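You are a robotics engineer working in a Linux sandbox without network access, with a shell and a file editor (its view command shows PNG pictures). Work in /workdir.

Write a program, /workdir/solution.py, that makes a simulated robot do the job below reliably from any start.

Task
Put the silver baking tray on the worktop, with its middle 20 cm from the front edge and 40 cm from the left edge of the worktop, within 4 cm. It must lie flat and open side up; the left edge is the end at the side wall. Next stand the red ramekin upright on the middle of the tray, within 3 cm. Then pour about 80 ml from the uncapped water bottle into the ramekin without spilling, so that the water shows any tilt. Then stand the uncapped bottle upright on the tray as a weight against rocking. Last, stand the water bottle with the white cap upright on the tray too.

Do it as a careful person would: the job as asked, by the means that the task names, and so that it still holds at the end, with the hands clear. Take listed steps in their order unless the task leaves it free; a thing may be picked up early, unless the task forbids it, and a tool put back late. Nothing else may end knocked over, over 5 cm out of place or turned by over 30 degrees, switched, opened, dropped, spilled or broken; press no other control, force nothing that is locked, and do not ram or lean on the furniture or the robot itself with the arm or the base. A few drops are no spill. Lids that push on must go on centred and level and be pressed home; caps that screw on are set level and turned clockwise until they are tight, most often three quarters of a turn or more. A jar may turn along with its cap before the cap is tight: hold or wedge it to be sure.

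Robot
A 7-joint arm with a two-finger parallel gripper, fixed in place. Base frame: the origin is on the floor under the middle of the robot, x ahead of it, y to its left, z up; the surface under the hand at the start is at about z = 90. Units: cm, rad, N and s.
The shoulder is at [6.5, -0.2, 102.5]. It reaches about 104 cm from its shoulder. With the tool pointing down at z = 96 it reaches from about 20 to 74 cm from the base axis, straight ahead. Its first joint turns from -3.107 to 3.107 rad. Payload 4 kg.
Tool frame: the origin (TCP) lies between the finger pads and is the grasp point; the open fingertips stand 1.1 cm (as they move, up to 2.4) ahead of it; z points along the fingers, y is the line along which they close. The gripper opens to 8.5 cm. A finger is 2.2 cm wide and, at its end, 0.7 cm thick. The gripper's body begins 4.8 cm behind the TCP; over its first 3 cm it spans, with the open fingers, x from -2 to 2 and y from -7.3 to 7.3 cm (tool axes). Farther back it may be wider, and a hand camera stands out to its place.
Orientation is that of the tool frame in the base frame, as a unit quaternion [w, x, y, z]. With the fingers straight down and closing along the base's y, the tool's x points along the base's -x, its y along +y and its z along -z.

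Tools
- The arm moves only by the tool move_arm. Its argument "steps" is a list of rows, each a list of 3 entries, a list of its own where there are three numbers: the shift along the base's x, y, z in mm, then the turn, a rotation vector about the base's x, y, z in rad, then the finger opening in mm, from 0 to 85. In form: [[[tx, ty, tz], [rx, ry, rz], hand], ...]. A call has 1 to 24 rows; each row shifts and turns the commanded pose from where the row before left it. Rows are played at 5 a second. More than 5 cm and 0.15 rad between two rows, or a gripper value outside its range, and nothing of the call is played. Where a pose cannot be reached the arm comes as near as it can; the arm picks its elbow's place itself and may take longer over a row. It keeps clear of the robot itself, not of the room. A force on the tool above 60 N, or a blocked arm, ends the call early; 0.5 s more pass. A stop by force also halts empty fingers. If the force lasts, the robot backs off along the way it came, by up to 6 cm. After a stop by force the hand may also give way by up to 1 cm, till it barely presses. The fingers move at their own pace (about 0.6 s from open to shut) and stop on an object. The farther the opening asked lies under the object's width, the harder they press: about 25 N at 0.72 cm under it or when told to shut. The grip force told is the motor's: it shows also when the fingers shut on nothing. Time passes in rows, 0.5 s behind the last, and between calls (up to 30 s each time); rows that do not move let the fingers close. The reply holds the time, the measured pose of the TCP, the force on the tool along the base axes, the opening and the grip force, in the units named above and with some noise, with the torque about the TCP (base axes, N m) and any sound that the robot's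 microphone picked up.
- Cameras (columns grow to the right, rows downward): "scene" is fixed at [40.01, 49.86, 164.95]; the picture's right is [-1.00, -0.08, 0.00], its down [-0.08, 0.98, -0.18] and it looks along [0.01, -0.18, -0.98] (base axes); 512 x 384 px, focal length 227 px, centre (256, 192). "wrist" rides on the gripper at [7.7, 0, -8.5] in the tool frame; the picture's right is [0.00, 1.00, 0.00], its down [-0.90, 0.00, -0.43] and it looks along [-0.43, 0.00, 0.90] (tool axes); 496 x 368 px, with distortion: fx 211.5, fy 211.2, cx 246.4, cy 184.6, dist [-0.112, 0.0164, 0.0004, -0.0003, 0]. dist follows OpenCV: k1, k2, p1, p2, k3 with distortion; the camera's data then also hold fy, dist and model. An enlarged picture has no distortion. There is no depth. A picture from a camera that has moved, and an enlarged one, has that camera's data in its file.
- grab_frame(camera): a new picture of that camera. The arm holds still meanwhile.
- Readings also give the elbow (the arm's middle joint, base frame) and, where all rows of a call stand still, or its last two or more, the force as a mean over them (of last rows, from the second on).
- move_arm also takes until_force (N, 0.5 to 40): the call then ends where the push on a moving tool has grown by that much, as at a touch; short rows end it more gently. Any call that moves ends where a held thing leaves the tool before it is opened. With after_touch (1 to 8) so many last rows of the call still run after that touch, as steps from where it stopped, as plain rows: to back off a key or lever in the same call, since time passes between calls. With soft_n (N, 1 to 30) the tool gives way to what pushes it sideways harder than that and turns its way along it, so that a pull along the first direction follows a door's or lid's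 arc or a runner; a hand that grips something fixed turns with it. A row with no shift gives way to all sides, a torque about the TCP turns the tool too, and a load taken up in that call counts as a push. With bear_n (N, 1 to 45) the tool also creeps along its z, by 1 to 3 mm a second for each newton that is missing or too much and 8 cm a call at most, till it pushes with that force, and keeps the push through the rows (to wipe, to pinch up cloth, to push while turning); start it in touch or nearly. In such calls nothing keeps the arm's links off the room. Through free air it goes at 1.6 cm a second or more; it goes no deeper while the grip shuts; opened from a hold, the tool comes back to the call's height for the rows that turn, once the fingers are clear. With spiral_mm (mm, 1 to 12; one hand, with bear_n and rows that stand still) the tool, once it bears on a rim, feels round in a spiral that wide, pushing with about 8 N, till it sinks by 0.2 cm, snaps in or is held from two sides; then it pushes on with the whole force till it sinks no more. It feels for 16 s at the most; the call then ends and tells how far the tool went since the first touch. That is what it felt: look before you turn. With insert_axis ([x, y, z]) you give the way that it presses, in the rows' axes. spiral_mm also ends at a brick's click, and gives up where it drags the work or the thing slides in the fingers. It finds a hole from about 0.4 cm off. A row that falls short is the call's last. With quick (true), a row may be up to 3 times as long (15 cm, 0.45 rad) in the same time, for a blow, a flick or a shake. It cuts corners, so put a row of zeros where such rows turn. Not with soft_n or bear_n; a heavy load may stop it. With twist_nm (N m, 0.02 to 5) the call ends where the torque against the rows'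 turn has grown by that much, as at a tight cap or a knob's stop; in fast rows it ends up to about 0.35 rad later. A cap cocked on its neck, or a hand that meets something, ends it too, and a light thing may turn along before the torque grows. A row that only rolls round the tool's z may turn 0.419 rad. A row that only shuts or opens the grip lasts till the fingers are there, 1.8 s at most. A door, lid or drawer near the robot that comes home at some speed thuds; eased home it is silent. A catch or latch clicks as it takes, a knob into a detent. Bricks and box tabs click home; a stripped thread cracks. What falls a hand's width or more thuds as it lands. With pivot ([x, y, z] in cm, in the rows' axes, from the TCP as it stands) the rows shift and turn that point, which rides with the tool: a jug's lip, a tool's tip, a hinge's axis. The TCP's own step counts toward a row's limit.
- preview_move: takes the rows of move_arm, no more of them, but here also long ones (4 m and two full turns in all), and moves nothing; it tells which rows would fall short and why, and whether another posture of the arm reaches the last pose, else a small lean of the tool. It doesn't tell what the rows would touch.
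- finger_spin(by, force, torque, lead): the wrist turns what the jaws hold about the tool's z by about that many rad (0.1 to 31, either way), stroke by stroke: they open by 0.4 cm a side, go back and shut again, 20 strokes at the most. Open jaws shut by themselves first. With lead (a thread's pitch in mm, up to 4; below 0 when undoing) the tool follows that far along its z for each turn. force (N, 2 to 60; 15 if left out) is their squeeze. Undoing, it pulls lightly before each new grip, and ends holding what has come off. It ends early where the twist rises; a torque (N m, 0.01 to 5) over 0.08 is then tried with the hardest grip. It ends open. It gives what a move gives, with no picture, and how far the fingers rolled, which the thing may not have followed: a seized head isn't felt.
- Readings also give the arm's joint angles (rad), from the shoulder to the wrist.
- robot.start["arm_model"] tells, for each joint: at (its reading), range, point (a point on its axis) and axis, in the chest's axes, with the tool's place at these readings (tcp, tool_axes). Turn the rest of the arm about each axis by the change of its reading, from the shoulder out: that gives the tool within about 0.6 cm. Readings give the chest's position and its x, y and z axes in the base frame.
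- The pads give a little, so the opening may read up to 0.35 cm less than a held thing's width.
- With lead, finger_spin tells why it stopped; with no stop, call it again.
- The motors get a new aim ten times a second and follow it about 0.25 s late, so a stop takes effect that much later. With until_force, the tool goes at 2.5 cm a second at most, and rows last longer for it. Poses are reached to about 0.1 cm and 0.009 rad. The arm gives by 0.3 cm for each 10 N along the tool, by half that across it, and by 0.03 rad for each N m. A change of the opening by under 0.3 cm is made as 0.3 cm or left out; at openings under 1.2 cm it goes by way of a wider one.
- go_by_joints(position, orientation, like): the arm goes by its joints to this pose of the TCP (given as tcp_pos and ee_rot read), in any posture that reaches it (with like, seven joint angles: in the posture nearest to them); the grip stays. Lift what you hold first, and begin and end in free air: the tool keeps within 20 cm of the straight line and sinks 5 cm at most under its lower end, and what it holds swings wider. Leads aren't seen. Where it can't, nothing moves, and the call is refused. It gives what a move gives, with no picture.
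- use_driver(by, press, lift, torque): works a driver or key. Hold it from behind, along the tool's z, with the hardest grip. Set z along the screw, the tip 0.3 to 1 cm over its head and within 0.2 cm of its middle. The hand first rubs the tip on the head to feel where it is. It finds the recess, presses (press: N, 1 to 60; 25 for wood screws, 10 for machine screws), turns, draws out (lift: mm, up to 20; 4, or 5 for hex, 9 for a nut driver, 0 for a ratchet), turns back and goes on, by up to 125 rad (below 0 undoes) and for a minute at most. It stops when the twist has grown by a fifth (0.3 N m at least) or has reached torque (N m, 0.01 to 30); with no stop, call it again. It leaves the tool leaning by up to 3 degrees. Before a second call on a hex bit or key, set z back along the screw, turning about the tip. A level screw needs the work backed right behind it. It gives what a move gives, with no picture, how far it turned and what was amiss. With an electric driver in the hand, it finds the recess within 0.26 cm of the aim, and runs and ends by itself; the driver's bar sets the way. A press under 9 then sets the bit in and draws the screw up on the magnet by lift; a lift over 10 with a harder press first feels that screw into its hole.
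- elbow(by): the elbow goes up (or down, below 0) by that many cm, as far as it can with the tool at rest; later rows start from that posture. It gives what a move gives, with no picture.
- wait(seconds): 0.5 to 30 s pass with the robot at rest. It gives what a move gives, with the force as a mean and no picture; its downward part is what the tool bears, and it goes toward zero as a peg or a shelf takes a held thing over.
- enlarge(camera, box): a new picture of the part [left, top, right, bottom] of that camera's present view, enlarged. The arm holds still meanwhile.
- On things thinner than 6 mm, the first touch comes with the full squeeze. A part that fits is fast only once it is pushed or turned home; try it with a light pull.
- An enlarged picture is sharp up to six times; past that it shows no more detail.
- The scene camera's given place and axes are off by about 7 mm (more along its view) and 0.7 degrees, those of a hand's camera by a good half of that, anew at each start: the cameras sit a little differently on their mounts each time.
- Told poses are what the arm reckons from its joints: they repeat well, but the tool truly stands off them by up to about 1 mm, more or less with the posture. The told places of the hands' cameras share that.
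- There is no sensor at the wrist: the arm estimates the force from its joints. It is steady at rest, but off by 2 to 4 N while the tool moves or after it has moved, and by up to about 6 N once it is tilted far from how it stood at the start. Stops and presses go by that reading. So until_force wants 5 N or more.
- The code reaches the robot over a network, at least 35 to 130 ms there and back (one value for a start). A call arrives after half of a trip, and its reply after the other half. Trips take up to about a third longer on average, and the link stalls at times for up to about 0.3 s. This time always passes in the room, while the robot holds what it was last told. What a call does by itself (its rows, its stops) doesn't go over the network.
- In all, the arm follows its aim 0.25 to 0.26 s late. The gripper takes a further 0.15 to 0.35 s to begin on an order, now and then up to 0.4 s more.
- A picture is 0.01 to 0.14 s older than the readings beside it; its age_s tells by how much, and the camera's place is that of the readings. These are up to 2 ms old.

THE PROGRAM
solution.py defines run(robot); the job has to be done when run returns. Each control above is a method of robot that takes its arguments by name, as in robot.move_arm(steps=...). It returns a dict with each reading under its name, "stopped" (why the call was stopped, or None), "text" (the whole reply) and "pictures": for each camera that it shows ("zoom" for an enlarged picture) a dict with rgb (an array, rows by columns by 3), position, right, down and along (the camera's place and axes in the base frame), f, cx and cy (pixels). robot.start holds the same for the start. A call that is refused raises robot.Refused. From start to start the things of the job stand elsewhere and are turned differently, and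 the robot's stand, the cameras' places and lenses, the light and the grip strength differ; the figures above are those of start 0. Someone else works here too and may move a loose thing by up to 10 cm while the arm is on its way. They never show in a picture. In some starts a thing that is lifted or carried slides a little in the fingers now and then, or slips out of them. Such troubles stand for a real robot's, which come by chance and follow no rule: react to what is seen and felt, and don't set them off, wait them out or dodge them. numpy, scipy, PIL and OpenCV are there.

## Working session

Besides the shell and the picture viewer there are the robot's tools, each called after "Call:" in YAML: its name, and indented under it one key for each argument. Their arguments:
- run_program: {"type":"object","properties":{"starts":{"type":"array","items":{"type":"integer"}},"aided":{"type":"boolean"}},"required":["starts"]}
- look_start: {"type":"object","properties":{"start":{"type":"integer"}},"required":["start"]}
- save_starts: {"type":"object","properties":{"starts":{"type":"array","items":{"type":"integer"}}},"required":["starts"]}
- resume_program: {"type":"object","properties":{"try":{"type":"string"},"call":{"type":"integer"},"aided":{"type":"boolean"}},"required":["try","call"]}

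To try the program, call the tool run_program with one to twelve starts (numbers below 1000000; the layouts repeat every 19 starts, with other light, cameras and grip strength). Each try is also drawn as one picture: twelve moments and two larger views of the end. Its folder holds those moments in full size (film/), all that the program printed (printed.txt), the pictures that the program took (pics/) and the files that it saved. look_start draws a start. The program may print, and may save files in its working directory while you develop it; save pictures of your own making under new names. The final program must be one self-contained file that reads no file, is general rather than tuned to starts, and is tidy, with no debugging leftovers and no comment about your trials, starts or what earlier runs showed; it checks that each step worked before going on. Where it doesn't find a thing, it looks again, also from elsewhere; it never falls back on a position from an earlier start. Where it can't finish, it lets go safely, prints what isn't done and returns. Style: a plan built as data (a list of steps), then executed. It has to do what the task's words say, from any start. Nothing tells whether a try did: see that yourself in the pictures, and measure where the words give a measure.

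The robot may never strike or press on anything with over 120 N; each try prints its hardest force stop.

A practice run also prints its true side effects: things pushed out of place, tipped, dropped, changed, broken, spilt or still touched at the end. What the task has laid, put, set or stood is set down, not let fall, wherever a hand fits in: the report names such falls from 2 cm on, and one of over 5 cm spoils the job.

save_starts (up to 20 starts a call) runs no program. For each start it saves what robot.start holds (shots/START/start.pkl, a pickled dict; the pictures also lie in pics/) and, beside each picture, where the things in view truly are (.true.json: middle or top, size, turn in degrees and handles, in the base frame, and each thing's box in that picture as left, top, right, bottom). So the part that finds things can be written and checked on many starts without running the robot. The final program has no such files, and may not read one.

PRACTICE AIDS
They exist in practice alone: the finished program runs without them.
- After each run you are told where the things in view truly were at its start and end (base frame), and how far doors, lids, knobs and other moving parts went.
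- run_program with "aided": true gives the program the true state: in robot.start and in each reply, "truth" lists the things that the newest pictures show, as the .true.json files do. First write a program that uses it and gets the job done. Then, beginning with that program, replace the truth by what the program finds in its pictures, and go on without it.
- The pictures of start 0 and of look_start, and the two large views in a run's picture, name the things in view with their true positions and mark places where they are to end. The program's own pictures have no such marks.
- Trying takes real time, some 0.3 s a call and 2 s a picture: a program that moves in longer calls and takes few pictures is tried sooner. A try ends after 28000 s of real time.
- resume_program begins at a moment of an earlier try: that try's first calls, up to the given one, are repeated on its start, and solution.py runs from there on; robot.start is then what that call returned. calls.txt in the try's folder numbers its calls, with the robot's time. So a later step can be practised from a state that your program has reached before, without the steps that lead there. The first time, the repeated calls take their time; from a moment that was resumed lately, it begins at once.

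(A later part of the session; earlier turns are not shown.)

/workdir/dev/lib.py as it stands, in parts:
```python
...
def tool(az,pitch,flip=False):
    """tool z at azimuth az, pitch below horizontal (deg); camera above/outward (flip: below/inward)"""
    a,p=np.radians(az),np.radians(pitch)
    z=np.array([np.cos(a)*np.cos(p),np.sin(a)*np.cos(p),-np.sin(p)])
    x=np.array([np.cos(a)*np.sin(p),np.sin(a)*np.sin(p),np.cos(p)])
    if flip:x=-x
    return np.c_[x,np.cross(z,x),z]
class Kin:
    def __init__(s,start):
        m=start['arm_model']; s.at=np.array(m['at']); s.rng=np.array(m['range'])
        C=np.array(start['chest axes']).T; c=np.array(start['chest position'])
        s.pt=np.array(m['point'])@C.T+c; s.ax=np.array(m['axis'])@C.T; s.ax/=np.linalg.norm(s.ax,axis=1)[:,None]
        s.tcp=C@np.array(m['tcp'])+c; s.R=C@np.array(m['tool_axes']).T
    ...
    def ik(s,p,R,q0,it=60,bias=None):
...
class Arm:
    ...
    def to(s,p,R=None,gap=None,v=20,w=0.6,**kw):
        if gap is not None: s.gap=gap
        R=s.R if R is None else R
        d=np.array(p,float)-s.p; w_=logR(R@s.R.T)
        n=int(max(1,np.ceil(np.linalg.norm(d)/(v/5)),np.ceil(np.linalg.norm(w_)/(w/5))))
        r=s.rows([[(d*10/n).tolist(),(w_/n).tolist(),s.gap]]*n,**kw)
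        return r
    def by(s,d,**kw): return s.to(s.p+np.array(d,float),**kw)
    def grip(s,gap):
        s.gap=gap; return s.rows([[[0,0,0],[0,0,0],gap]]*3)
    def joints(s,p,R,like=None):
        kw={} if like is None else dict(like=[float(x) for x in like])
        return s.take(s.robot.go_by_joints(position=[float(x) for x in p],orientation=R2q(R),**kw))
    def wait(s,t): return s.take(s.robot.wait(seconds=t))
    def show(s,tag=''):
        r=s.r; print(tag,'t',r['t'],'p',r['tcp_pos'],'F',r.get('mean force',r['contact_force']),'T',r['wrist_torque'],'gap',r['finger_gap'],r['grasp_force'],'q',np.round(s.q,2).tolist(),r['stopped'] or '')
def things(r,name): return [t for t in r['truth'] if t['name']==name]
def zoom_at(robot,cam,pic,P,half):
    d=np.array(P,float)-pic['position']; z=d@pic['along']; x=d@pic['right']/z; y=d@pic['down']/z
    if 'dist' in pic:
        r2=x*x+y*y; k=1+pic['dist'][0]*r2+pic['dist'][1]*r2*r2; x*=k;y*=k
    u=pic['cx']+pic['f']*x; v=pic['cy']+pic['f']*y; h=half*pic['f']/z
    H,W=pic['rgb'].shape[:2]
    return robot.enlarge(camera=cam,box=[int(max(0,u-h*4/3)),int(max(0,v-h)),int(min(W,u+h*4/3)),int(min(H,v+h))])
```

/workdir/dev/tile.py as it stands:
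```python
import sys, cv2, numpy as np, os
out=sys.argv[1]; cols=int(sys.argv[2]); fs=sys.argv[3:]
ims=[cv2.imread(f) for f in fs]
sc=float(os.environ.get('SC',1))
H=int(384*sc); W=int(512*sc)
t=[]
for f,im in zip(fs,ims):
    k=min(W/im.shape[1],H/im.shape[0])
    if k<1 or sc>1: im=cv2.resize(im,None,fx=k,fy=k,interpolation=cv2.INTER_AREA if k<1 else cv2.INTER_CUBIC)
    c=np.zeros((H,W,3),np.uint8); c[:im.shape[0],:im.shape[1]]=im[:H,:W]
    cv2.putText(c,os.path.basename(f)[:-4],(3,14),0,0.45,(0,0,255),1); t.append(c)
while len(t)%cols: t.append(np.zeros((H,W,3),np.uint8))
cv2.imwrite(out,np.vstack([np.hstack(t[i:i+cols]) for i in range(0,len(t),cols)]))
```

Call:
resume_program:
  try: "007_start0"
  call: 74
  aided: true

```text
start 0: the program ran to its end; ended at 177 s after 76 calls; force stops 0; side effects: water is still touched; picture: runs/009_start0/film.png
truly, at the start (base frame, cm): baking tray middle [46.6, 53.8, 90.9], turned -45.0 degrees; worktop end top [28.3, 60.8, 90.0], turned -45.0 degrees; ramekin middle [39.4, 33.2, 92.3], turned -135.0 degrees; baking sheet top [46.6, 53.8, 90.4], turned -45.0 degrees; water bottle middle [49.5, 9.5, 99.6], turned 172.0 degrees; water bottle middle [64.8, 12.0, 99.6], turned 117.0 degrees
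truly, at the end (base frame, cm): baking tray middle [24.1, 56.4, 90.9], turned -45.0 degrees; worktop end top [28.3, 60.8, 90.0], turned -45.0 degrees; ramekin middle [23.9, 56.5, 92.7], turned -133.0 degrees; baking sheet top [24.1, 56.4, 90.4], turned -45.0 degrees; water bottle middle [33.5, 50.9, 105.6], turned -163.0 degrees; water bottle middle [64.8, 12.0, 99.6], turned 117.0 degrees; dial middle [-4.3, 70.7, 94.8], turned to 0.0 degrees (shut 0.0, open 355.0); kitchen timer middle [-4.3, 70.7, 91.7], turned -30.0 degrees
truly, parts that move: dial turns from 0 (shut) to 355 (open) degrees: 0 at the start, 0 to 0 on the way, 0 at the end
0.87, 0.35, -0.16, 1.66, -0.29, 0.88, 0.98] 
     [([23.9, 56.5, 92.7], 0), ([26.4, 47.3, 100.4], 50)]
th 60 [-2.8] t 109.7 p [26.71, 45.84, 99.17] F [-0.1, 0.2, -2.8] T [0.01, 0.11, 0.01] gap 5.92 24.8 q [0.99, 0.41, -0.1, 1.55, -0.12, 1.04, 0.8] 
     [([23.9, 56.5, 92.7], 0), ([26.5, 46.5, 99.3], 60)]
th 64 [-3.4, -3.41, -3.42, -3.42, -3.42] t 117.1 p [26.78, 45.68, 98.77] F [1.05, -0.56, -3.42] T [0.05, 0.25, -0.02] gap 5.92 24.6 q [1.03, 0.43, -0.08, 1.51, -0.07, 1.09, 0.76] 
     [([23.9, 56.5, 92.7], 0), ([26.6, 46.3, 98.9], 64)]
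th 68 [-3.7, -3.68, -3.66, -3.68, -3.64] t 124.8 p [26.92, 45.46, 98.3] F [0.11, -0.99, -3.64] T [0.2, 0.22, -0.02] gap 5.92 24.6 q [1.06, 0.47, -0.07, 1.46, -0.02, 1.16, 0.72] 
     [([23.9, 56.5, 92.7], 0), ([26.7, 46.1, 98.4], 67)]
th 71 [-4.8, -4.92, -4.92, -4.93, -4.91] t 132.4 p [26.85, 45.22, 97.8] F [-1.14, -0.45, -4.91] T [0.21, -0.19, 0.12] gap 5.92 24.6 q [1.1, 0.49, -0.05, 1.43, 0.02, 1.21, 0.68] 
     [([23.9, 56.5, 92.7], 0), ([26.7, 45.8, 97.8], 71)]
th 74 [-4.7, -4.59, -4.53, -4.51, -4.48] t 139.9 p [26.96, 45.2, 97.48] F [0.66, -0.46, -4.48] T [0.16, 0.11, 0.02] gap 5.92 24.0 q [1.12, 0.52, -0.04, 1.39, 0.04, 1.26, 0.66] 
     [([23.9, 56.5, 92.7], 0), ([26.8, 45.8, 97.5], 74)]
th 77 [-3.7, -3.7, -3.66, -3.64, -3.61] t 147.5 p [26.95, 45.14, 97.06] F [0.2, -1.36, -3.61] T [0.13, 0.14, 0.11] gap 5.92 24.4 q [1.15, 0.55, -0.03, 1.36, 0.08, 1.3, 0.63] 
     [([23.9, 56.5, 92.7], 0), ([26.8, 45.8, 97.0], 77)]
th 80 [-4.0, -4.03, -3.84, -3.79, -3.77] t 155.2 p [26.96, 45.08, 96.84] F [-0.08, -1.1, -3.77] T [0.18, 0.13, 0.03] gap 5.92 24.8 q [1.17, 0.59, -0.02, 1.3, 0.1, 1.37, 0.61] 
     [([23.9, 56.5, 92.7], 0), ([26.8, 45.7, 96.8], 80)]
up t 164.4 p [26.25, 47.62, 100.98] F [-1.47, -1.36, -2.16] T [-0.07, 0.1, -0.05] gap 5.92 25.0 q [0.16, 0.6, -0.6, 2.18, -1.7, 0.82, 2.76] 
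     [([23.9, 56.5, 92.7], 0), ([26.1, 47.8, 101.6], 0)]
look t 167.9 p [16.75, 48.25, 100.99] F [-0.5, 0.5, -3.8] T [0.19, 0.36, 0.15] gap 5.92 24.8 q [0.34, 0.54, -0.63, 2.39, -2.11, 0.84, 3.05] 
     [([23.9, 56.5, 92.7], 0), ([16.6, 48.4, 101.6], 1)]
look t 171.9 p [16.98, 51.35, 105.05] F [-0.5, -1.5, -3.1] T [0.1, 0.32, 0.03] gap 5.92 25.3 q [0.34, 0.44, -0.7, 2.26, -2.03, 0.72, 2.81] 
     [([23.9, 56.5, 92.7], 0), ([16.9, 51.6, 105.7], 0)]
look t 176.5 p [33.67, 50.7, 105.04] F [-0.1, 0.5, -3.6] T [0.14, 0.3, 0.19] gap 5.92 24.0 q [0.12, 0.64, -0.64, 1.89, -1.41, 0.8, 2.38] 
     [([23.9, 56.5, 92.7], 0), ([33.5, 50.9, 105.7], 0)]
```

```bash
cd /workdir; SC=0.75 python3 dev/tile.py dev/t.png 4 $(ls runs/009_start0/pics/*.png | tail -16)
```

```text
(no output)
```

View /workdir/dev/t.png

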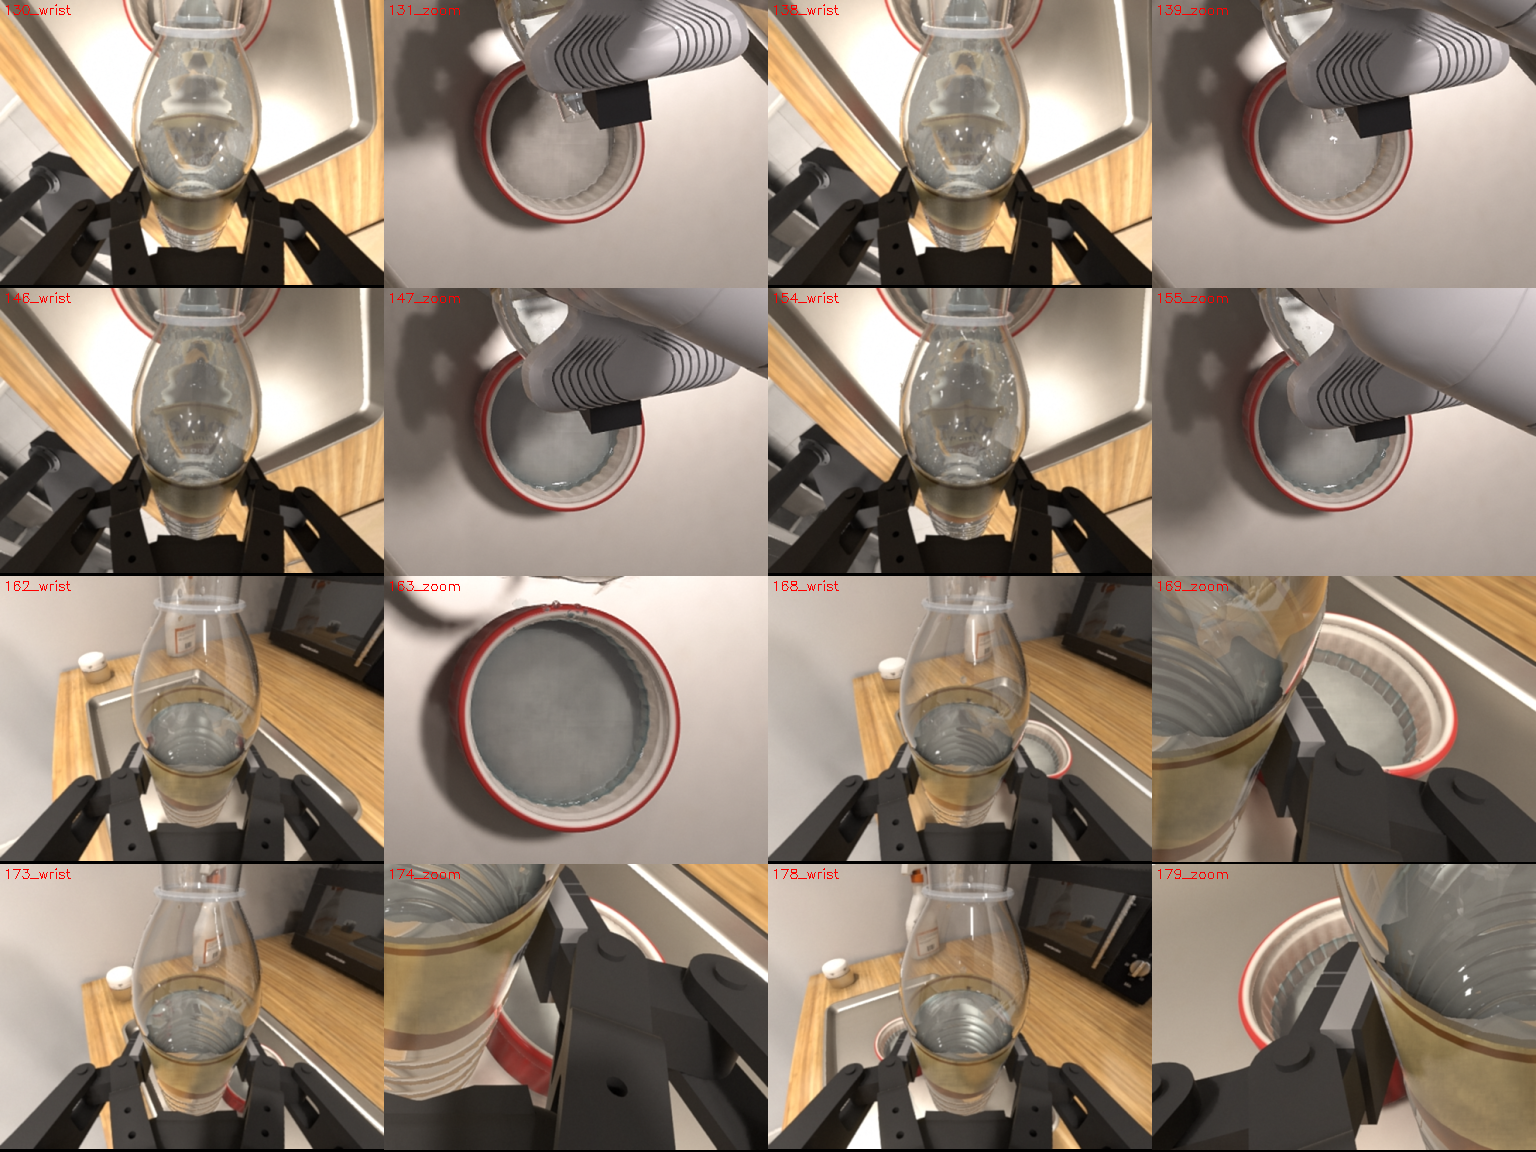

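```bash
cd /workdir
python3 dev/tile.py dev/t.png 2 runs/009_start0/pics/163_zoom.png runs/009_start0/pics/169_zoom.png runs/009_start0/pics/162_wrist.png runs/006_start0/pics/003_wrist.png
```

```text
[ WARN:0@0.022] global loadsave.cpp:275 findDecoder imread_('runs/006_start0/pics/003_wrist.png'): can't open/read file: check file path/integrity
Traceback (most recent call last):
  File "/workdir/dev/tile.py", line 8, in <module>
    k=min(W/im.shape[1],H/im.shape[0])
            ^^^^^^^^
AttributeError: 'NoneType' object has no attribute 'shape'
```

View /workdir/dev/t.png

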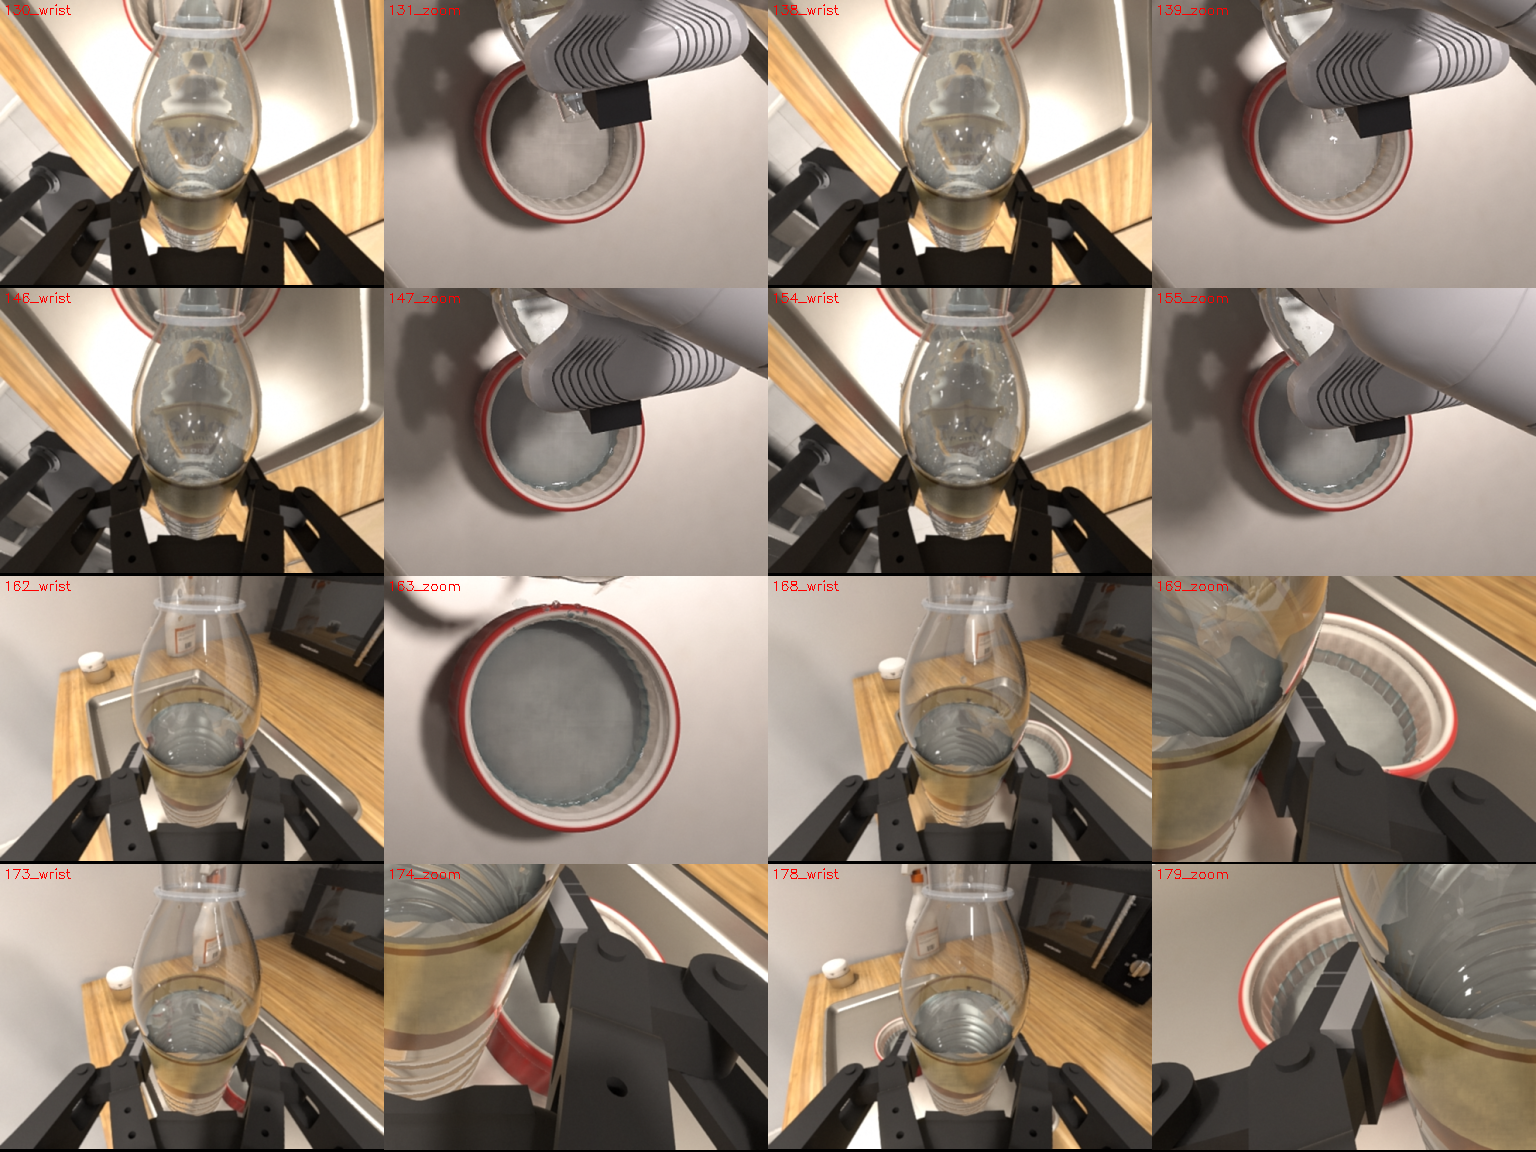

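```bash
cd /workdir; rm dev/t.png; python3 dev/tile.py dev/t.png 2 runs/009_start0/pics/163_zoom.png runs/009_start0/pics/169_zoom.png runs/009_start0/pics/162_wrist.png $(ls runs/006_start0/pics/*wrist.png | sed -n 2p)
```

```text
(no output)
```

View /workdir/dev/t.png

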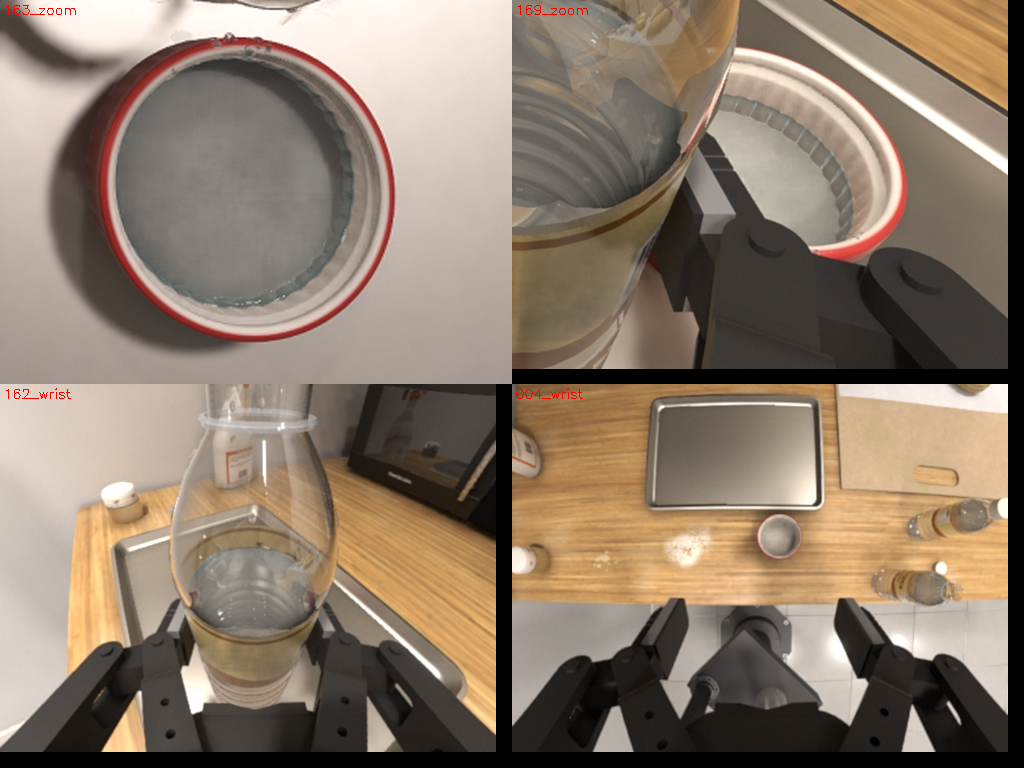

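```bash
cd /workdir; cat > solution.py <<'E'
import sys,pickle; sys.path.insert(0,'/workdir/dev')
from lib import *
def run(robot):
    a=Arm(robot); D={'start':robot.start}
    def snap(tag,P=None,half=None):
        r=robot.grab_frame(camera='wrist'); w=r['pictures']['wrist']; D[tag]=dict(pic=w,truth=r['truth'],p=a.p,R=a.R,q=a.q)
        if P is not None: D[tag]['zoom']=zoom_at(robot,'wrist',w,P,half)['pictures']['zoom']
        return r
    def chk(p,tag):
        if np.linalg.norm(a.p-p)>.5: a.show('SHORT '+tag)
    def J(p,R,q0):
        q,e=a.kin.ik(np.array(p,float),R,q0); a.joints(p,R,like=q)
    try:
        if a.p[2]<121: a.by([0,0,121-a.p[2]])
        J([28,28,127],tool(45,60),[.97,-.1,0,1.4,0,1.4,-.16]); snap('over'); a.show('over')
        a.to([10,42,125],tool(85,62)); chk([10,42,125],'left'); snap('left')
        a.to([28,28,127],tool(45,60))
        a.to([40,2,122],tool(40,42)); chk([40,2,122],'right'); r=snap('right')
        bs=sorted([np.array(t['centre']) for t in things(r,'water bottle')],key=lambda c:c[0]-c[1])
        tr=np.array(things(robot.start,'baking tray')[0]['centre']); rk=np.array(things(robot.start,'ramekin')[0]['centre'])
        b=bs[0]*[1,1,0]+[0,0,90]
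        az=80; R=tool(az,18); d=np.array([np.cos(np.radians(az)),np.sin(np.radians(az)),0])
        p=b-d*13+[0,0,27]; a.to(p,R); chk(p,'high'); snap('high')
        p=b-d*13+[0,0,11]; a.to(p,R); chk(p,'pre'); r=snap('pre',b+[0,0,12],9)
        b=min([np.array(t['centre']) for t in things(r,'water bottle')],key=lambda c:np.linalg.norm(c[:2]-b[:2]))*[1,1,0]+[0,0,90]
        p=b-d*6+[0,0,9]; a.to(p,R); chk(p,'near'); snap('near')
        a.to(b-d*13+[0,0,11],R); a.to(b-d*13+[0,0,29],R)
        a.to([30,25,122],tool(90,75)); r=snap('mid')
        v=np.array([.7071,.7071,0])
        g=rk-v*4.2; g[2]=116; a.to(g,tool(135,90),gap=45); g[2]=103; a.to(g,tool(135,90)); chk(g,'ram'); snap('ram')
        a.by([0,0,8]); g=tr-v*13; g[2]=111; a.to(g,tool(135,90)); g[2]=103; a.to(g,tool(135,90)); chk(g,'tray'); snap('tray')
    finally:
        pickle.dump(D,open('data.pkl','wb'))
E
```

```text
(no output)
```

Call:
run_program:
  starts: [20,21,22,23]
  aided: true

```text
start 20: the program ran to its end; ended at 40 s after 26 calls; force stops 0; side effects: none; picture: runs/010_start20/film.png
truly, at the start (base frame, cm): baking tray middle [49.7, 46.2, 90.9], turned 135.0 degrees; worktop end top [28.3, 53.7, 90.0], turned -45.0 degrees; ramekin middle [36.3, 18.1, 92.3], turned -132.0 degrees; baking sheet top [49.7, 46.2, 90.4], turned 135.0 degrees; water bottle middle [47.6, 12.2, 99.6], turned 137.0 degrees; water bottle middle [60.4, 7.4, 99.6], turned 64.0 degrees; bottle cap middle [60.4, 7.4, 108.9], turned 64.0 degrees; bottle cap middle [62.2, -5.7, 90.7], turned -45.0 degrees
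truly, at the end (base frame, cm): baking tray middle [49.7, 46.2, 90.9], turned 135.0 degrees; worktop end top [28.3, 53.7, 90.0], turned -45.0 degrees; ramekin middle [36.3, 18.1, 92.3], turned -132.0 degrees; baking sheet top [49.7, 46.2, 90.4], turned 135.0 degrees; water bottle middle [47.6, 12.2, 99.6], turned 137.0 degrees; water bottle middle [60.4, 7.4, 99.6], turned 64.0 degrees; bottle cap middle [60.4, 7.4, 108.9], turned 64.0 degrees
truly, parts that move: dial turns from 0 (shut) to 355 (open) degrees: 0 at the start, 0 to 0 on the way, 0 at the end; top tool unit drawer slides from 0 (shut) to 475 (open) mm: 0 at the start, 0 to 0 on the way, 0 at the end
over t 9.4 p [28.0, 28.01, 126.99] F [0.1, -0.7, 1.7] T [0.14, 0.02, 0.0] gap 8.53 0.0 q [0.92, -0.22, -0.04, 1.46, 0.08, 1.39, -0.18]

start 21: the program ran to its end; ended at 33 s after 25 calls; force stops 0; side effects: none; picture: runs/010_start21/film.png
truly, at the start (base frame, cm): baking tray middle [43.1, 43.1, 90.9], turned -45.0 degrees; worktop end top [24.7, 50.2, 90.0], turned -45.0 degrees; ramekin middle [39.3, 16.7, 92.3], turned 147.0 degrees; baking sheet top [43.1, 43.1, 90.4], turned -45.0 degrees; water bottle middle [43.2, 4.3, 99.6], turned -115.0 degrees; water bottle middle [56.2, 5.7, 99.6], turned 23.0 degrees; bottle cap middle [56.2, 5.7, 108.9], turned 23.0 degrees; bottle cap middle [58.7, -9.2, 90.7], turned -45.0 degrees
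truly, at the end (base frame, cm): baking tray middle [43.1, 43.1, 90.9], turned -45.0 degrees; worktop end top [24.7, 50.2, 90.0], turned -45.0 degrees; ramekin middle [39.3, 16.7, 92.3], turned 147.0 degrees; baking sheet top [43.1, 43.1, 90.4], turned -45.0 degrees; water bottle middle [43.2, 4.3, 99.6], turned -115.0 degrees; water bottle middle [56.2, 5.7, 99.6], turned 23.0 degrees; bottle cap middle [56.2, 5.7, 108.9], turned 23.0 degrees
truly, parts that move: dial turns from 0 (shut) to 355 (open) degrees: 0 at the start, 0 to 0 on the way, 0 at the end; top tool unit drawer slides from 0 (shut) to 475 (open) mm: 0 at the start, 0 to 0 on the way, 0 at the end
over t 8.0 p [27.97, 27.96, 126.99] F [-0.4, -1.8, 0.7] T [0.16, -0.03, 0.3] gap 8.51 0.1 q [0.97, -0.22, -0.02, 1.46, 0.1, 1.4, -0.19] 
SHORT tray t 33.2 p [34.55, 30.17, 110.69] F [1.4, 0.2, 0.2] T [-0.05, 0.11, 0.11] gap 4.52 0.1 q [3.06, -0.6, 1.59, 1.41, 0.61, 1.69, 0.96]

start 22: the program ran to its end; ended at 41 s after 26 calls; force stops 0; side effects: none; picture: runs/010_start22/film.png
truly, at the start (base frame, cm): baking tray middle [47.9, 48.2, 90.9], turned 134.0 degrees; worktop end top [28.3, 53.8, 90.0], turned -45.0 degrees; ramekin middle [36.3, 18.7, 92.3], turned 39.0 degrees; baking sheet top [47.9, 48.2, 90.4], turned 134.0 degrees; water bottle middle [46.7, 14.2, 99.6], turned -45.0 degrees; water bottle middle [53.7, 18.7, 99.6], turned -42.0 degrees; bottle cap middle [53.7, 18.7, 108.9], turned -42.0 degrees; bottle cap middle [62.2, -5.6, 90.7], turned -45.0 degrees
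truly, at the end (base frame, cm): baking tray middle [47.9, 48.2, 90.9], turned 134.0 degrees; worktop end top [28.3, 53.8, 90.0], turned -45.0 degrees; ramekin middle [36.3, 18.7, 92.3], turned 39.0 degrees; baking sheet top [47.9, 48.2, 90.4], turned 134.0 degrees; water bottle middle [46.7, 14.2, 99.6], turned -45.0 degrees; water bottle middle [53.7, 18.7, 99.6], turned -42.0 degrees; bottle cap middle [53.7, 18.7, 108.9], turned -42.0 degrees
truly, parts that move: dial turns from 0 (shut) to 355 (open) degrees: 0 at the start, 0 to 0 on the way, 0 at the end
over t 9.7 p [28.02, 28.02, 126.98] F [0.5, 1.2, -1.4] T [0.04, -0.09, -0.08] gap 8.53 0.0 q [0.93, -0.22, -0.04, 1.46, 0.09, 1.39, -0.18]

start 23: the program ran to its end; ended at 34 s after 26 calls; force stops 0; side effects: none; picture: runs/010_start23/film.png
truly, at the start (base frame, cm): baking tray middle [50.2, 50.2, 90.9], turned -45.0 degrees; worktop end top [31.8, 57.3, 90.0], turned -45.0 degrees; ramekin middle [41.7, 25.9, 92.3], turned -79.0 degrees; baking sheet top [50.2, 50.2, 90.4], turned -45.0 degrees; water bottle middle [51.2, 15.3, 99.6], turned 170.0 degrees; water bottle middle [63.9, 18.3, 99.6], turned 14.0 degrees; bottle cap middle [63.9, 18.3, 108.9], turned 14.0 degrees
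truly, at the end (base frame, cm): baking tray middle [50.2, 50.2, 90.9], turned -45.0 degrees; worktop end top [31.8, 57.3, 90.0], turned -45.0 degrees; ramekin middle [41.7, 25.9, 92.3], turned -79.0 degrees; baking sheet top [50.2, 50.2, 90.4], turned -45.0 degrees; water bottle middle [51.2, 15.3, 99.6], turned 170.0 degrees; water bottle middle [63.9, 18.3, 99.6], turned 14.0 degrees; bottle cap middle [63.9, 18.3, 108.9], turned 14.0 degrees
truly, parts that move: dial turns from 0 (shut) to 355 (open) degrees: 0 at the start, 0 to 0 on the way, 0 at the end
over t 8.5 p [28.02, 28.02, 126.97] F [0.9, -1.6, 1.2] T [0.32, 0.23, 0.28] gap 8.53 0.0 q [0.89, -0.22, -0.06, 1.46, 0.08, 1.39, -0.17] 
SHORT tray t 34.1 p [39.57, 29.06, 110.87] F [-0.9, -0.6, -0.1] T [0.12, -0.06, 0.2] gap 4.52 0.1 q [3.06, -0.64, 1.65, 1.31, 0.66, 1.72, 1.08]
```

```bash
cd /workdir
rm dev/t.png; SC=0.75 python3 dev/tile.py dev/t.png 4 $(ls runs/010_start22/pics/*.png | tail -10) $(ls runs/010_start21/pics/*.png | sed -n '5p;7p')
```

```text
(no output)
```

View /workdir/dev/t.png

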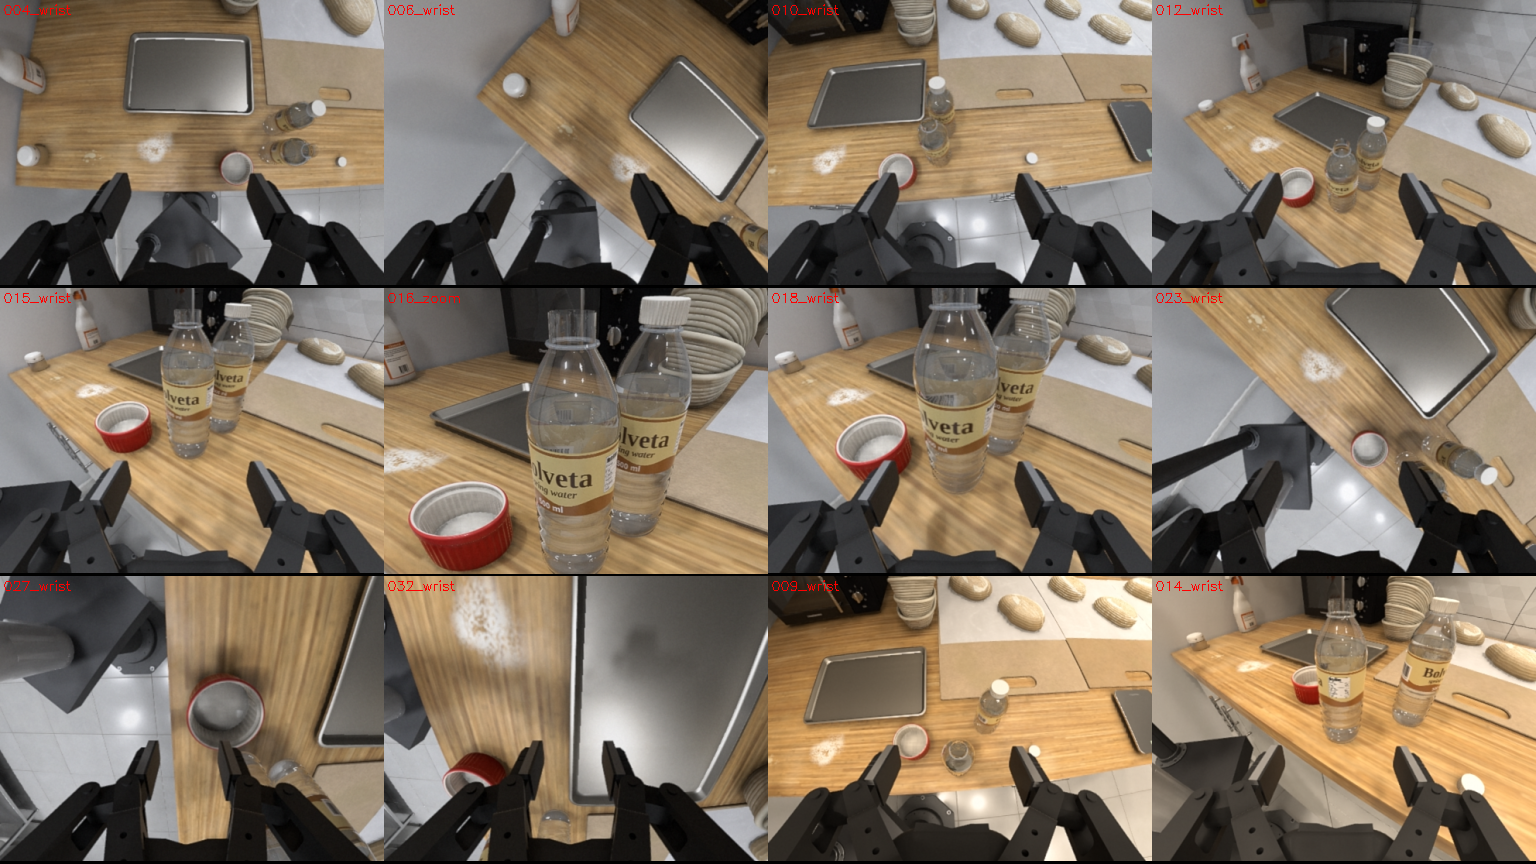

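```bash
cd /workdir; cat > dev/viz.py <<'E'
import numpy as np, cv2, json
def load(f):
    p=json.load(open(f[:-4]+'.json')); p={k:(np.array(v) if isinstance(v,list) else v) for k,v in p.items()}
    p['rgb']=cv2.imread(f)[:,:,::-1].copy(); return p
def proj(p,P):
    d=np.asarray(P,float)-p['position']; z=d@p['along']; x=d@p['right']/z; y=d@p['down']/z
    if 'dist' in p:
        k1,k2,p1,p2,_=p['dist']; r2=x*x+y*y; k=1+k1*r2+k2*r2*r2
        x,y=x*k+2*p1*x*y+p2*(r2+2*x*x),y*k+p1*(r2+2*y*y)+2*p2*x*y
    return np.stack([p['cx']+p['f']*x,p['cy']+p.get('fy',p['f'])*y],-1)
def samp(p,P,img=None):
    uv=proj(p,P).astype(np.float32)-0.5
    return cv2.remap(p['rgb'] if img is None else img,uv[...,0],uv[...,1],cv2.INTER_CUBIC)
E
cat > dev/prof.py <<'E'
from viz import *
out=[]
for f,b in [('runs/003_start9/pics/004_zoom.png',[48.9,7.1]),('runs/007_start0/pics/059_zoom.png',[49.5,9.5]),('runs/010_start22/pics/016_zoom.png',[46.7,14.2])]:
    p=load('/workdir/'+f); b=np.array(b+[90.]); d=b-p['position']; d[2]=0; d/=np.linalg.norm(d); s=np.cross(d,[0,0,1])
    k=45; X,Z=np.meshgrid(np.arange(-4.5,4.5,1/k),np.arange(21,-1,-1/k))
    im=samp(p,b+X[...,None]*s+Z[...,None]*np.array([0,0,1.]))[:,:,::-1].copy()
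    for z in range(0,21):
        y=int((21-z)*k); cv2.line(im,(0,y),(25,y),(0,255,0),1); cv2.putText(im,str(z),(27,y+4),0,.45,(0,255,0),1); cv2.line(im,(im.shape[1]-25,y),(im.shape[1],y),(0,255,0),1)
        for x in range(-3,4): cv2.circle(im,(int((x+4.5)*k),y),1,(0,255,0),-1)
    out.append(im)
cv2.imwrite('/workdir/dev/t.png',np.hstack(out))
E
cd dev; python3 prof.py
```

```text
(no output)
```

View /workdir/dev/t.png

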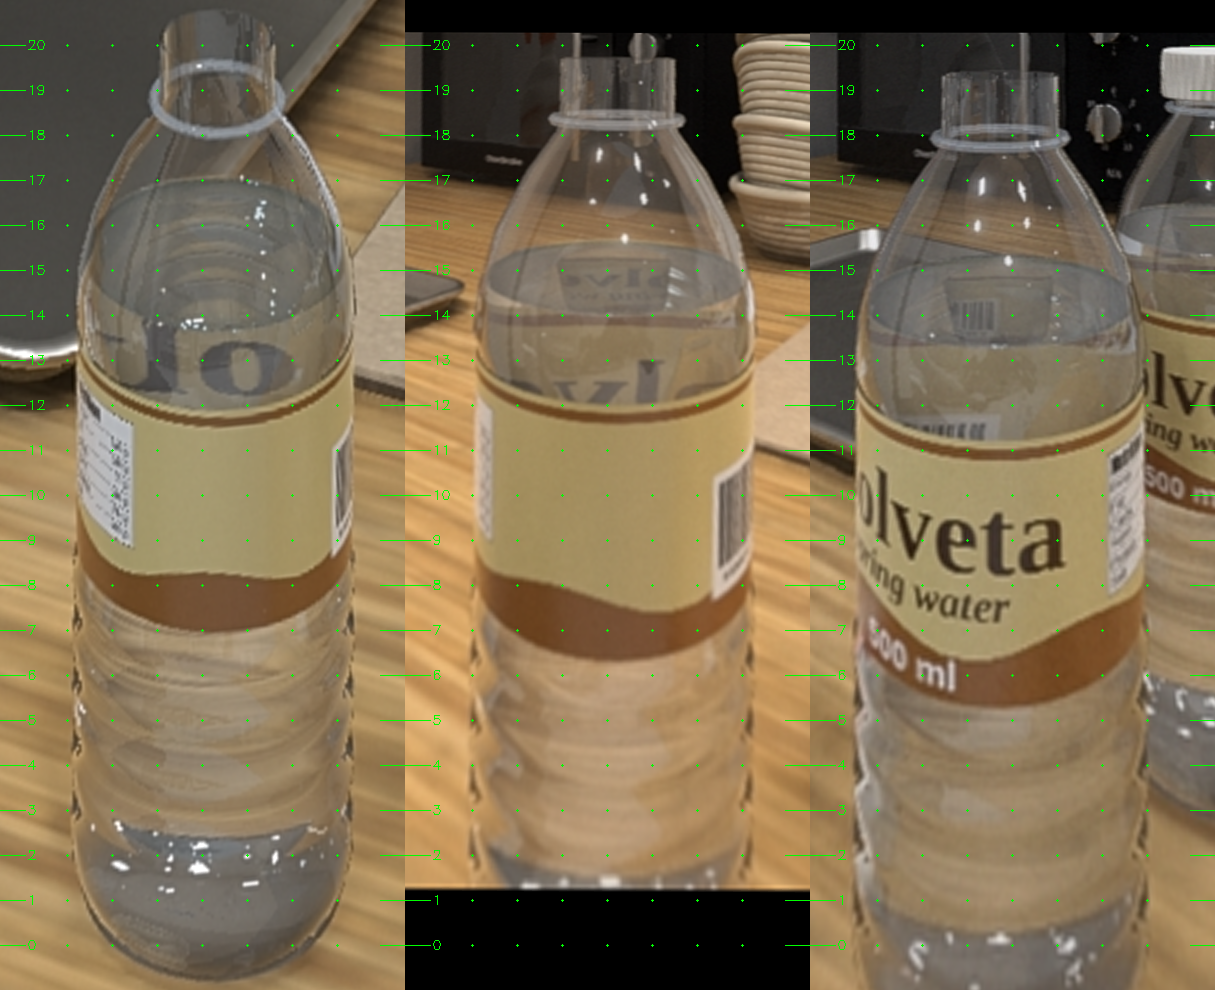

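```bash
cd /workdir
cat > solution.py <<'E'
import sys,pickle; sys.path.insert(0,'/workdir/dev')
from lib import *
def run(robot):
    a=Arm(robot); D={'start':robot.start}
    def snap(tag,box=None):
        r=robot.grab_frame(camera='wrist'); w=r['pictures']['wrist']; D[tag]=dict(pic=w,truth=r['truth'],p=a.p,R=a.R,q=a.q,gap=a.r['finger_gap'])
        if box is not None: D[tag]['zoom']=robot.enlarge(camera='wrist',box=box)['pictures']['zoom']
        return r
    def chk(p,tag):
        if np.linalg.norm(a.p-p)>.5 or a.r['stopped']: a.show('SHORT '+tag); raise SystemExit
    def J(p,R):
        p=np.array(p,float); w=p-31*R[:,2]; az=np.arctan2(w[1],w[0]-6); rel=(np.arctan2(-R[0,1],R[1,1])-az)
        side=R[2,2]>-.6
        q,e=a.kin.ik(p,R,[az,.3,0,1.6,-1.2*side,1.4,2.3 if side else rel]); a.joints(p,R,like=q); chk(p,'J')
    near=lambda r,b:min([np.array(t['centre']) for t in things(r,'water bottle')],key=lambda c:np.linalg.norm(c[:2]-b[:2]))*[1,1,0]+[0,0,90]
    try:
        if a.p[2]<121: a.by([0,0,121-a.p[2]])
        J([10,42,125],tool(95,62)); snap('left')
        J([28,28,127],tool(45,60)); r=snap('over')
        v=np.array([.7071,.7071,0])
        tr=np.array(things(robot.start,'baking tray')[0]['centre']); rk=np.array(things(robot.start,'ramekin')[0]['centre'])
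        g=rk-v*4.2; g[2]=116; J(g,tool(135,90)); g[2]=103; a.to(g,tool(135,90),gap=45); chk(g,'ram'); snap('ram')
        a.by([0,0,8]); g=tr-v*13; g[2]=108; a.to(g,tool(135,90)); g[2]=103; a.to(g,tool(135,90)); chk(g,'tray'); snap('tray')
        g[2]=118; a.to(g,tool(110,75),gap=85)
        J([33,-15,118],tool(60,24)); r=snap('b1')
        bs=sorted([np.array(t['centre']) for t in things(r,'water bottle')],key=lambda c:c[0]-c[1])
        J([48,-14,118],tool(88,24)); snap('b2')
        b=near(r,bs[0])
        az=80; R=tool(az,18); d=np.array([np.cos(np.radians(az)),np.sin(np.radians(az)),0])
        p=b-d*13+[0,0,27]; J(p,R); b=near(snap('high'),b)
        p=b-d*13+[0,0,11]; a.to(p,R); chk(p,'pre'); b=near(snap('pre'),b)
        p=b-d*6+[0,0,9]; a.to(p,R); chk(p,'near'); b=near(snap('near'),b)
        p=b+[0,0,9]; a.to(p,R,v=6); snap('at'); a.grip(0); snap('grip'); a.to(p+[0,0,2.5],R,v=4); a.wait(1); snap('held',[120,0,372,260])
        a.to(p,R,v=3); a.grip(85); a.to(p-d*8,R,v=8)
    except SystemExit: pass
    finally:
        pickle.dump(D,open('data.pkl','wb'))
E
```

```text
(no output)
```

Call:
run_program:
  starts: [38,39,40]
  aided: true

```text
start 38: the program crashed; ended at 1 s after 2 calls; force stops 0; side effects: none; picture: runs/011_start38/film.png
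truly, at the start (base frame, cm): baking tray middle [46.7, 53.7, 90.9], turned -45.0 degrees; worktop end top [28.3, 60.8, 90.0], turned -45.0 degrees; ramekin middle [39.4, 33.2, 92.3], turned -135.0 degrees; baking sheet top [46.7, 53.7, 90.4], turned -45.0 degrees; water bottle middle [49.5, 9.5, 99.6], turned 172.0 degrees; water bottle middle [64.8, 12.0, 99.6], turned 117.0 degrees; bottle cap middle [64.8, 12.0, 108.9], turned 117.0 degrees; bottle cap middle [62.2, 1.4, 90.7], turned -45.0 degrees
truly, at the end (base frame, cm): baking tray middle [46.7, 53.7, 90.9], turned -45.0 degrees; worktop end top [28.3, 60.8, 90.0], turned -45.0 degrees; ramekin middle [39.4, 33.2, 92.3], turned -135.0 degrees; baking sheet top [46.7, 53.7, 90.4], turned -45.0 degrees; water bottle middle [49.5, 9.5, 99.6], turned 172.0 degrees; water bottle middle [64.8, 12.0, 99.6], turned 117.0 degrees; bottle cap middle [64.8, 12.0, 108.9], turned 117.0 degrees; bottle cap middle [62.2, 1.4, 90.7], turned -45.0 degrees
Traceback (most recent call last):
  File "solution.py", line 18, in run
    J([10,42,125],tool(95,62)); snap('left')
    ~^^^^^^^^^^^^^^^^^^^^^^^^^
  File "solution.py", line 14, in J
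    q,e=a.kin.ik(p,R,[az,.3,0,1.6,-1.2*side,1.4,2.3 if side else rel]); a.joints(p,R,like=q); chk(p,'J')
                                                                        ~~~~~~~~^^^^^^^^^^^^
  File "/workdir/dev/lib.py", line 61, in joints
    return s.take(s.robot.go_by_joints(position=[float(x) for x in p],orientation=R2q(R),**kw))
                  ~~~~~~~~~~~~~~~~~~~~^^^^^^^^^^^^^^^^^^^^^^^^^^^^^^^^^^^^^^^^^^^^^^^^^^^^^^^^
Refused: it found no way there; nothing moved

start 39: the program crashed; ended at 1 s after 2 calls; force stops 0; side effects: none; picture: runs/011_start39/film.png
truly, at the start (base frame, cm): baking tray middle [49.7, 46.2, 90.9], turned 135.0 degrees; worktop end top [28.3, 53.8, 90.0], turned -45.0 degrees; ramekin middle [36.3, 18.1, 92.3], turned -132.0 degrees; baking sheet top [49.7, 46.2, 90.4], turned 135.0 degrees; water bottle middle [47.6, 12.3, 99.6], turned 137.0 degrees; water bottle middle [60.4, 7.4, 99.6], turned 64.0 degrees; bottle cap middle [60.4, 7.4, 108.9], turned 64.0 degrees
truly, at the end (base frame, cm): baking tray middle [49.7, 46.2, 90.9], turned 135.0 degrees; worktop end top [28.3, 53.8, 90.0], turned -45.0 degrees; ramekin middle [36.3, 18.1, 92.3], turned -132.0 degrees; baking sheet top [49.7, 46.2, 90.4], turned 135.0 degrees; water bottle middle [47.6, 12.3, 99.6], turned 137.0 degrees; water bottle middle [60.4, 7.4, 99.6], turned 64.0 degrees; bottle cap middle [60.4, 7.4, 108.9], turned 64.0 degrees
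Traceback (most recent call last):
  File "solution.py", line 18, in run
    J([10,42,125],tool(95,62)); snap('left')
    ~^^^^^^^^^^^^^^^^^^^^^^^^^
  File "solution.py", line 14, in J
    q,e=a.kin.ik(p,R,[az,.3,0,1.6,-1.2*side,1.4,2.3 if side else rel]); a.joints(p,R,like=q); chk(p,'J')
                                                                        ~~~~~~~~^^^^^^^^^^^^
  File "/workdir/dev/lib.py", line 61, in joints
    return s.take(s.robot.go_by_joints(position=[float(x) for x in p],orientation=R2q(R),**kw))
                  ~~~~~~~~~~~~~~~~~~~~^^^^^^^^^^^^^^^^^^^^^^^^^^^^^^^^^^^^^^^^^^^^^^^^^^^^^^^^
Refused: it found no way there; nothing moved

start 40: the program crashed; ended at 1 s after 2 calls; force stops 0; side effects: none; picture: runs/011_start40/film.png
truly, at the start (base frame, cm): baking tray middle [43.1, 43.1, 90.9], turned -45.0 degrees; worktop end top [24.7, 50.2, 90.0], turned -45.0 degrees; ramekin middle [39.3, 16.7, 92.3], turned 147.0 degrees; baking sheet top [43.1, 43.1, 90.4], turned -45.0 degrees; water bottle middle [43.2, 4.3, 99.6], turned -115.0 degrees; water bottle middle [56.2, 5.7, 99.6], turned 23.0 degrees; bottle cap middle [56.2, 5.7, 108.9], turned 23.0 degrees; bottle cap middle [58.7, -9.2, 90.7], turned -45.0 degrees
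truly, at the end (base frame, cm): baking tray middle [43.1, 43.1, 90.9], turned -45.0 degrees; worktop end top [24.7, 50.2, 90.0], turned -45.0 degrees; ramekin middle [39.3, 16.7, 92.3], turned 147.0 degrees; baking sheet top [43.1, 43.1, 90.4], turned -45.0 degrees; water bottle middle [43.2, 4.3, 99.6], turned -115.0 degrees; water bottle middle [56.2, 5.7, 99.6], turned 23.0 degrees; bottle cap middle [56.2, 5.7, 108.9], turned 23.0 degrees; bottle cap middle [58.7, -9.2, 90.7], turned -45.0 degrees
Traceback (most recent call last):
  File "solution.py", line 18, in run
    J([10,42,125],tool(95,62)); snap('left')
    ~^^^^^^^^^^^^^^^^^^^^^^^^^
  File "solution.py", line 14, in J
    q,e=a.kin.ik(p,R,[az,.3,0,1.6,-1.2*side,1.4,2.3 if side else rel]); a.joints(p,R,like=q); chk(p,'J')
                                                                        ~~~~~~~~^^^^^^^^^^^^
  File "/workdir/dev/lib.py", line 61, in joints
    return s.take(s.robot.go_by_joints(position=[float(x) for x in p],orientation=R2q(R),**kw))
                  ~~~~~~~~~~~~~~~~~~~~^^^^^^^^^^^^^^^^^^^^^^^^^^^^^^^^^^^^^^^^^^^^^^^^^^^^^^^^
Refused: it found no way there; nothing moved
```

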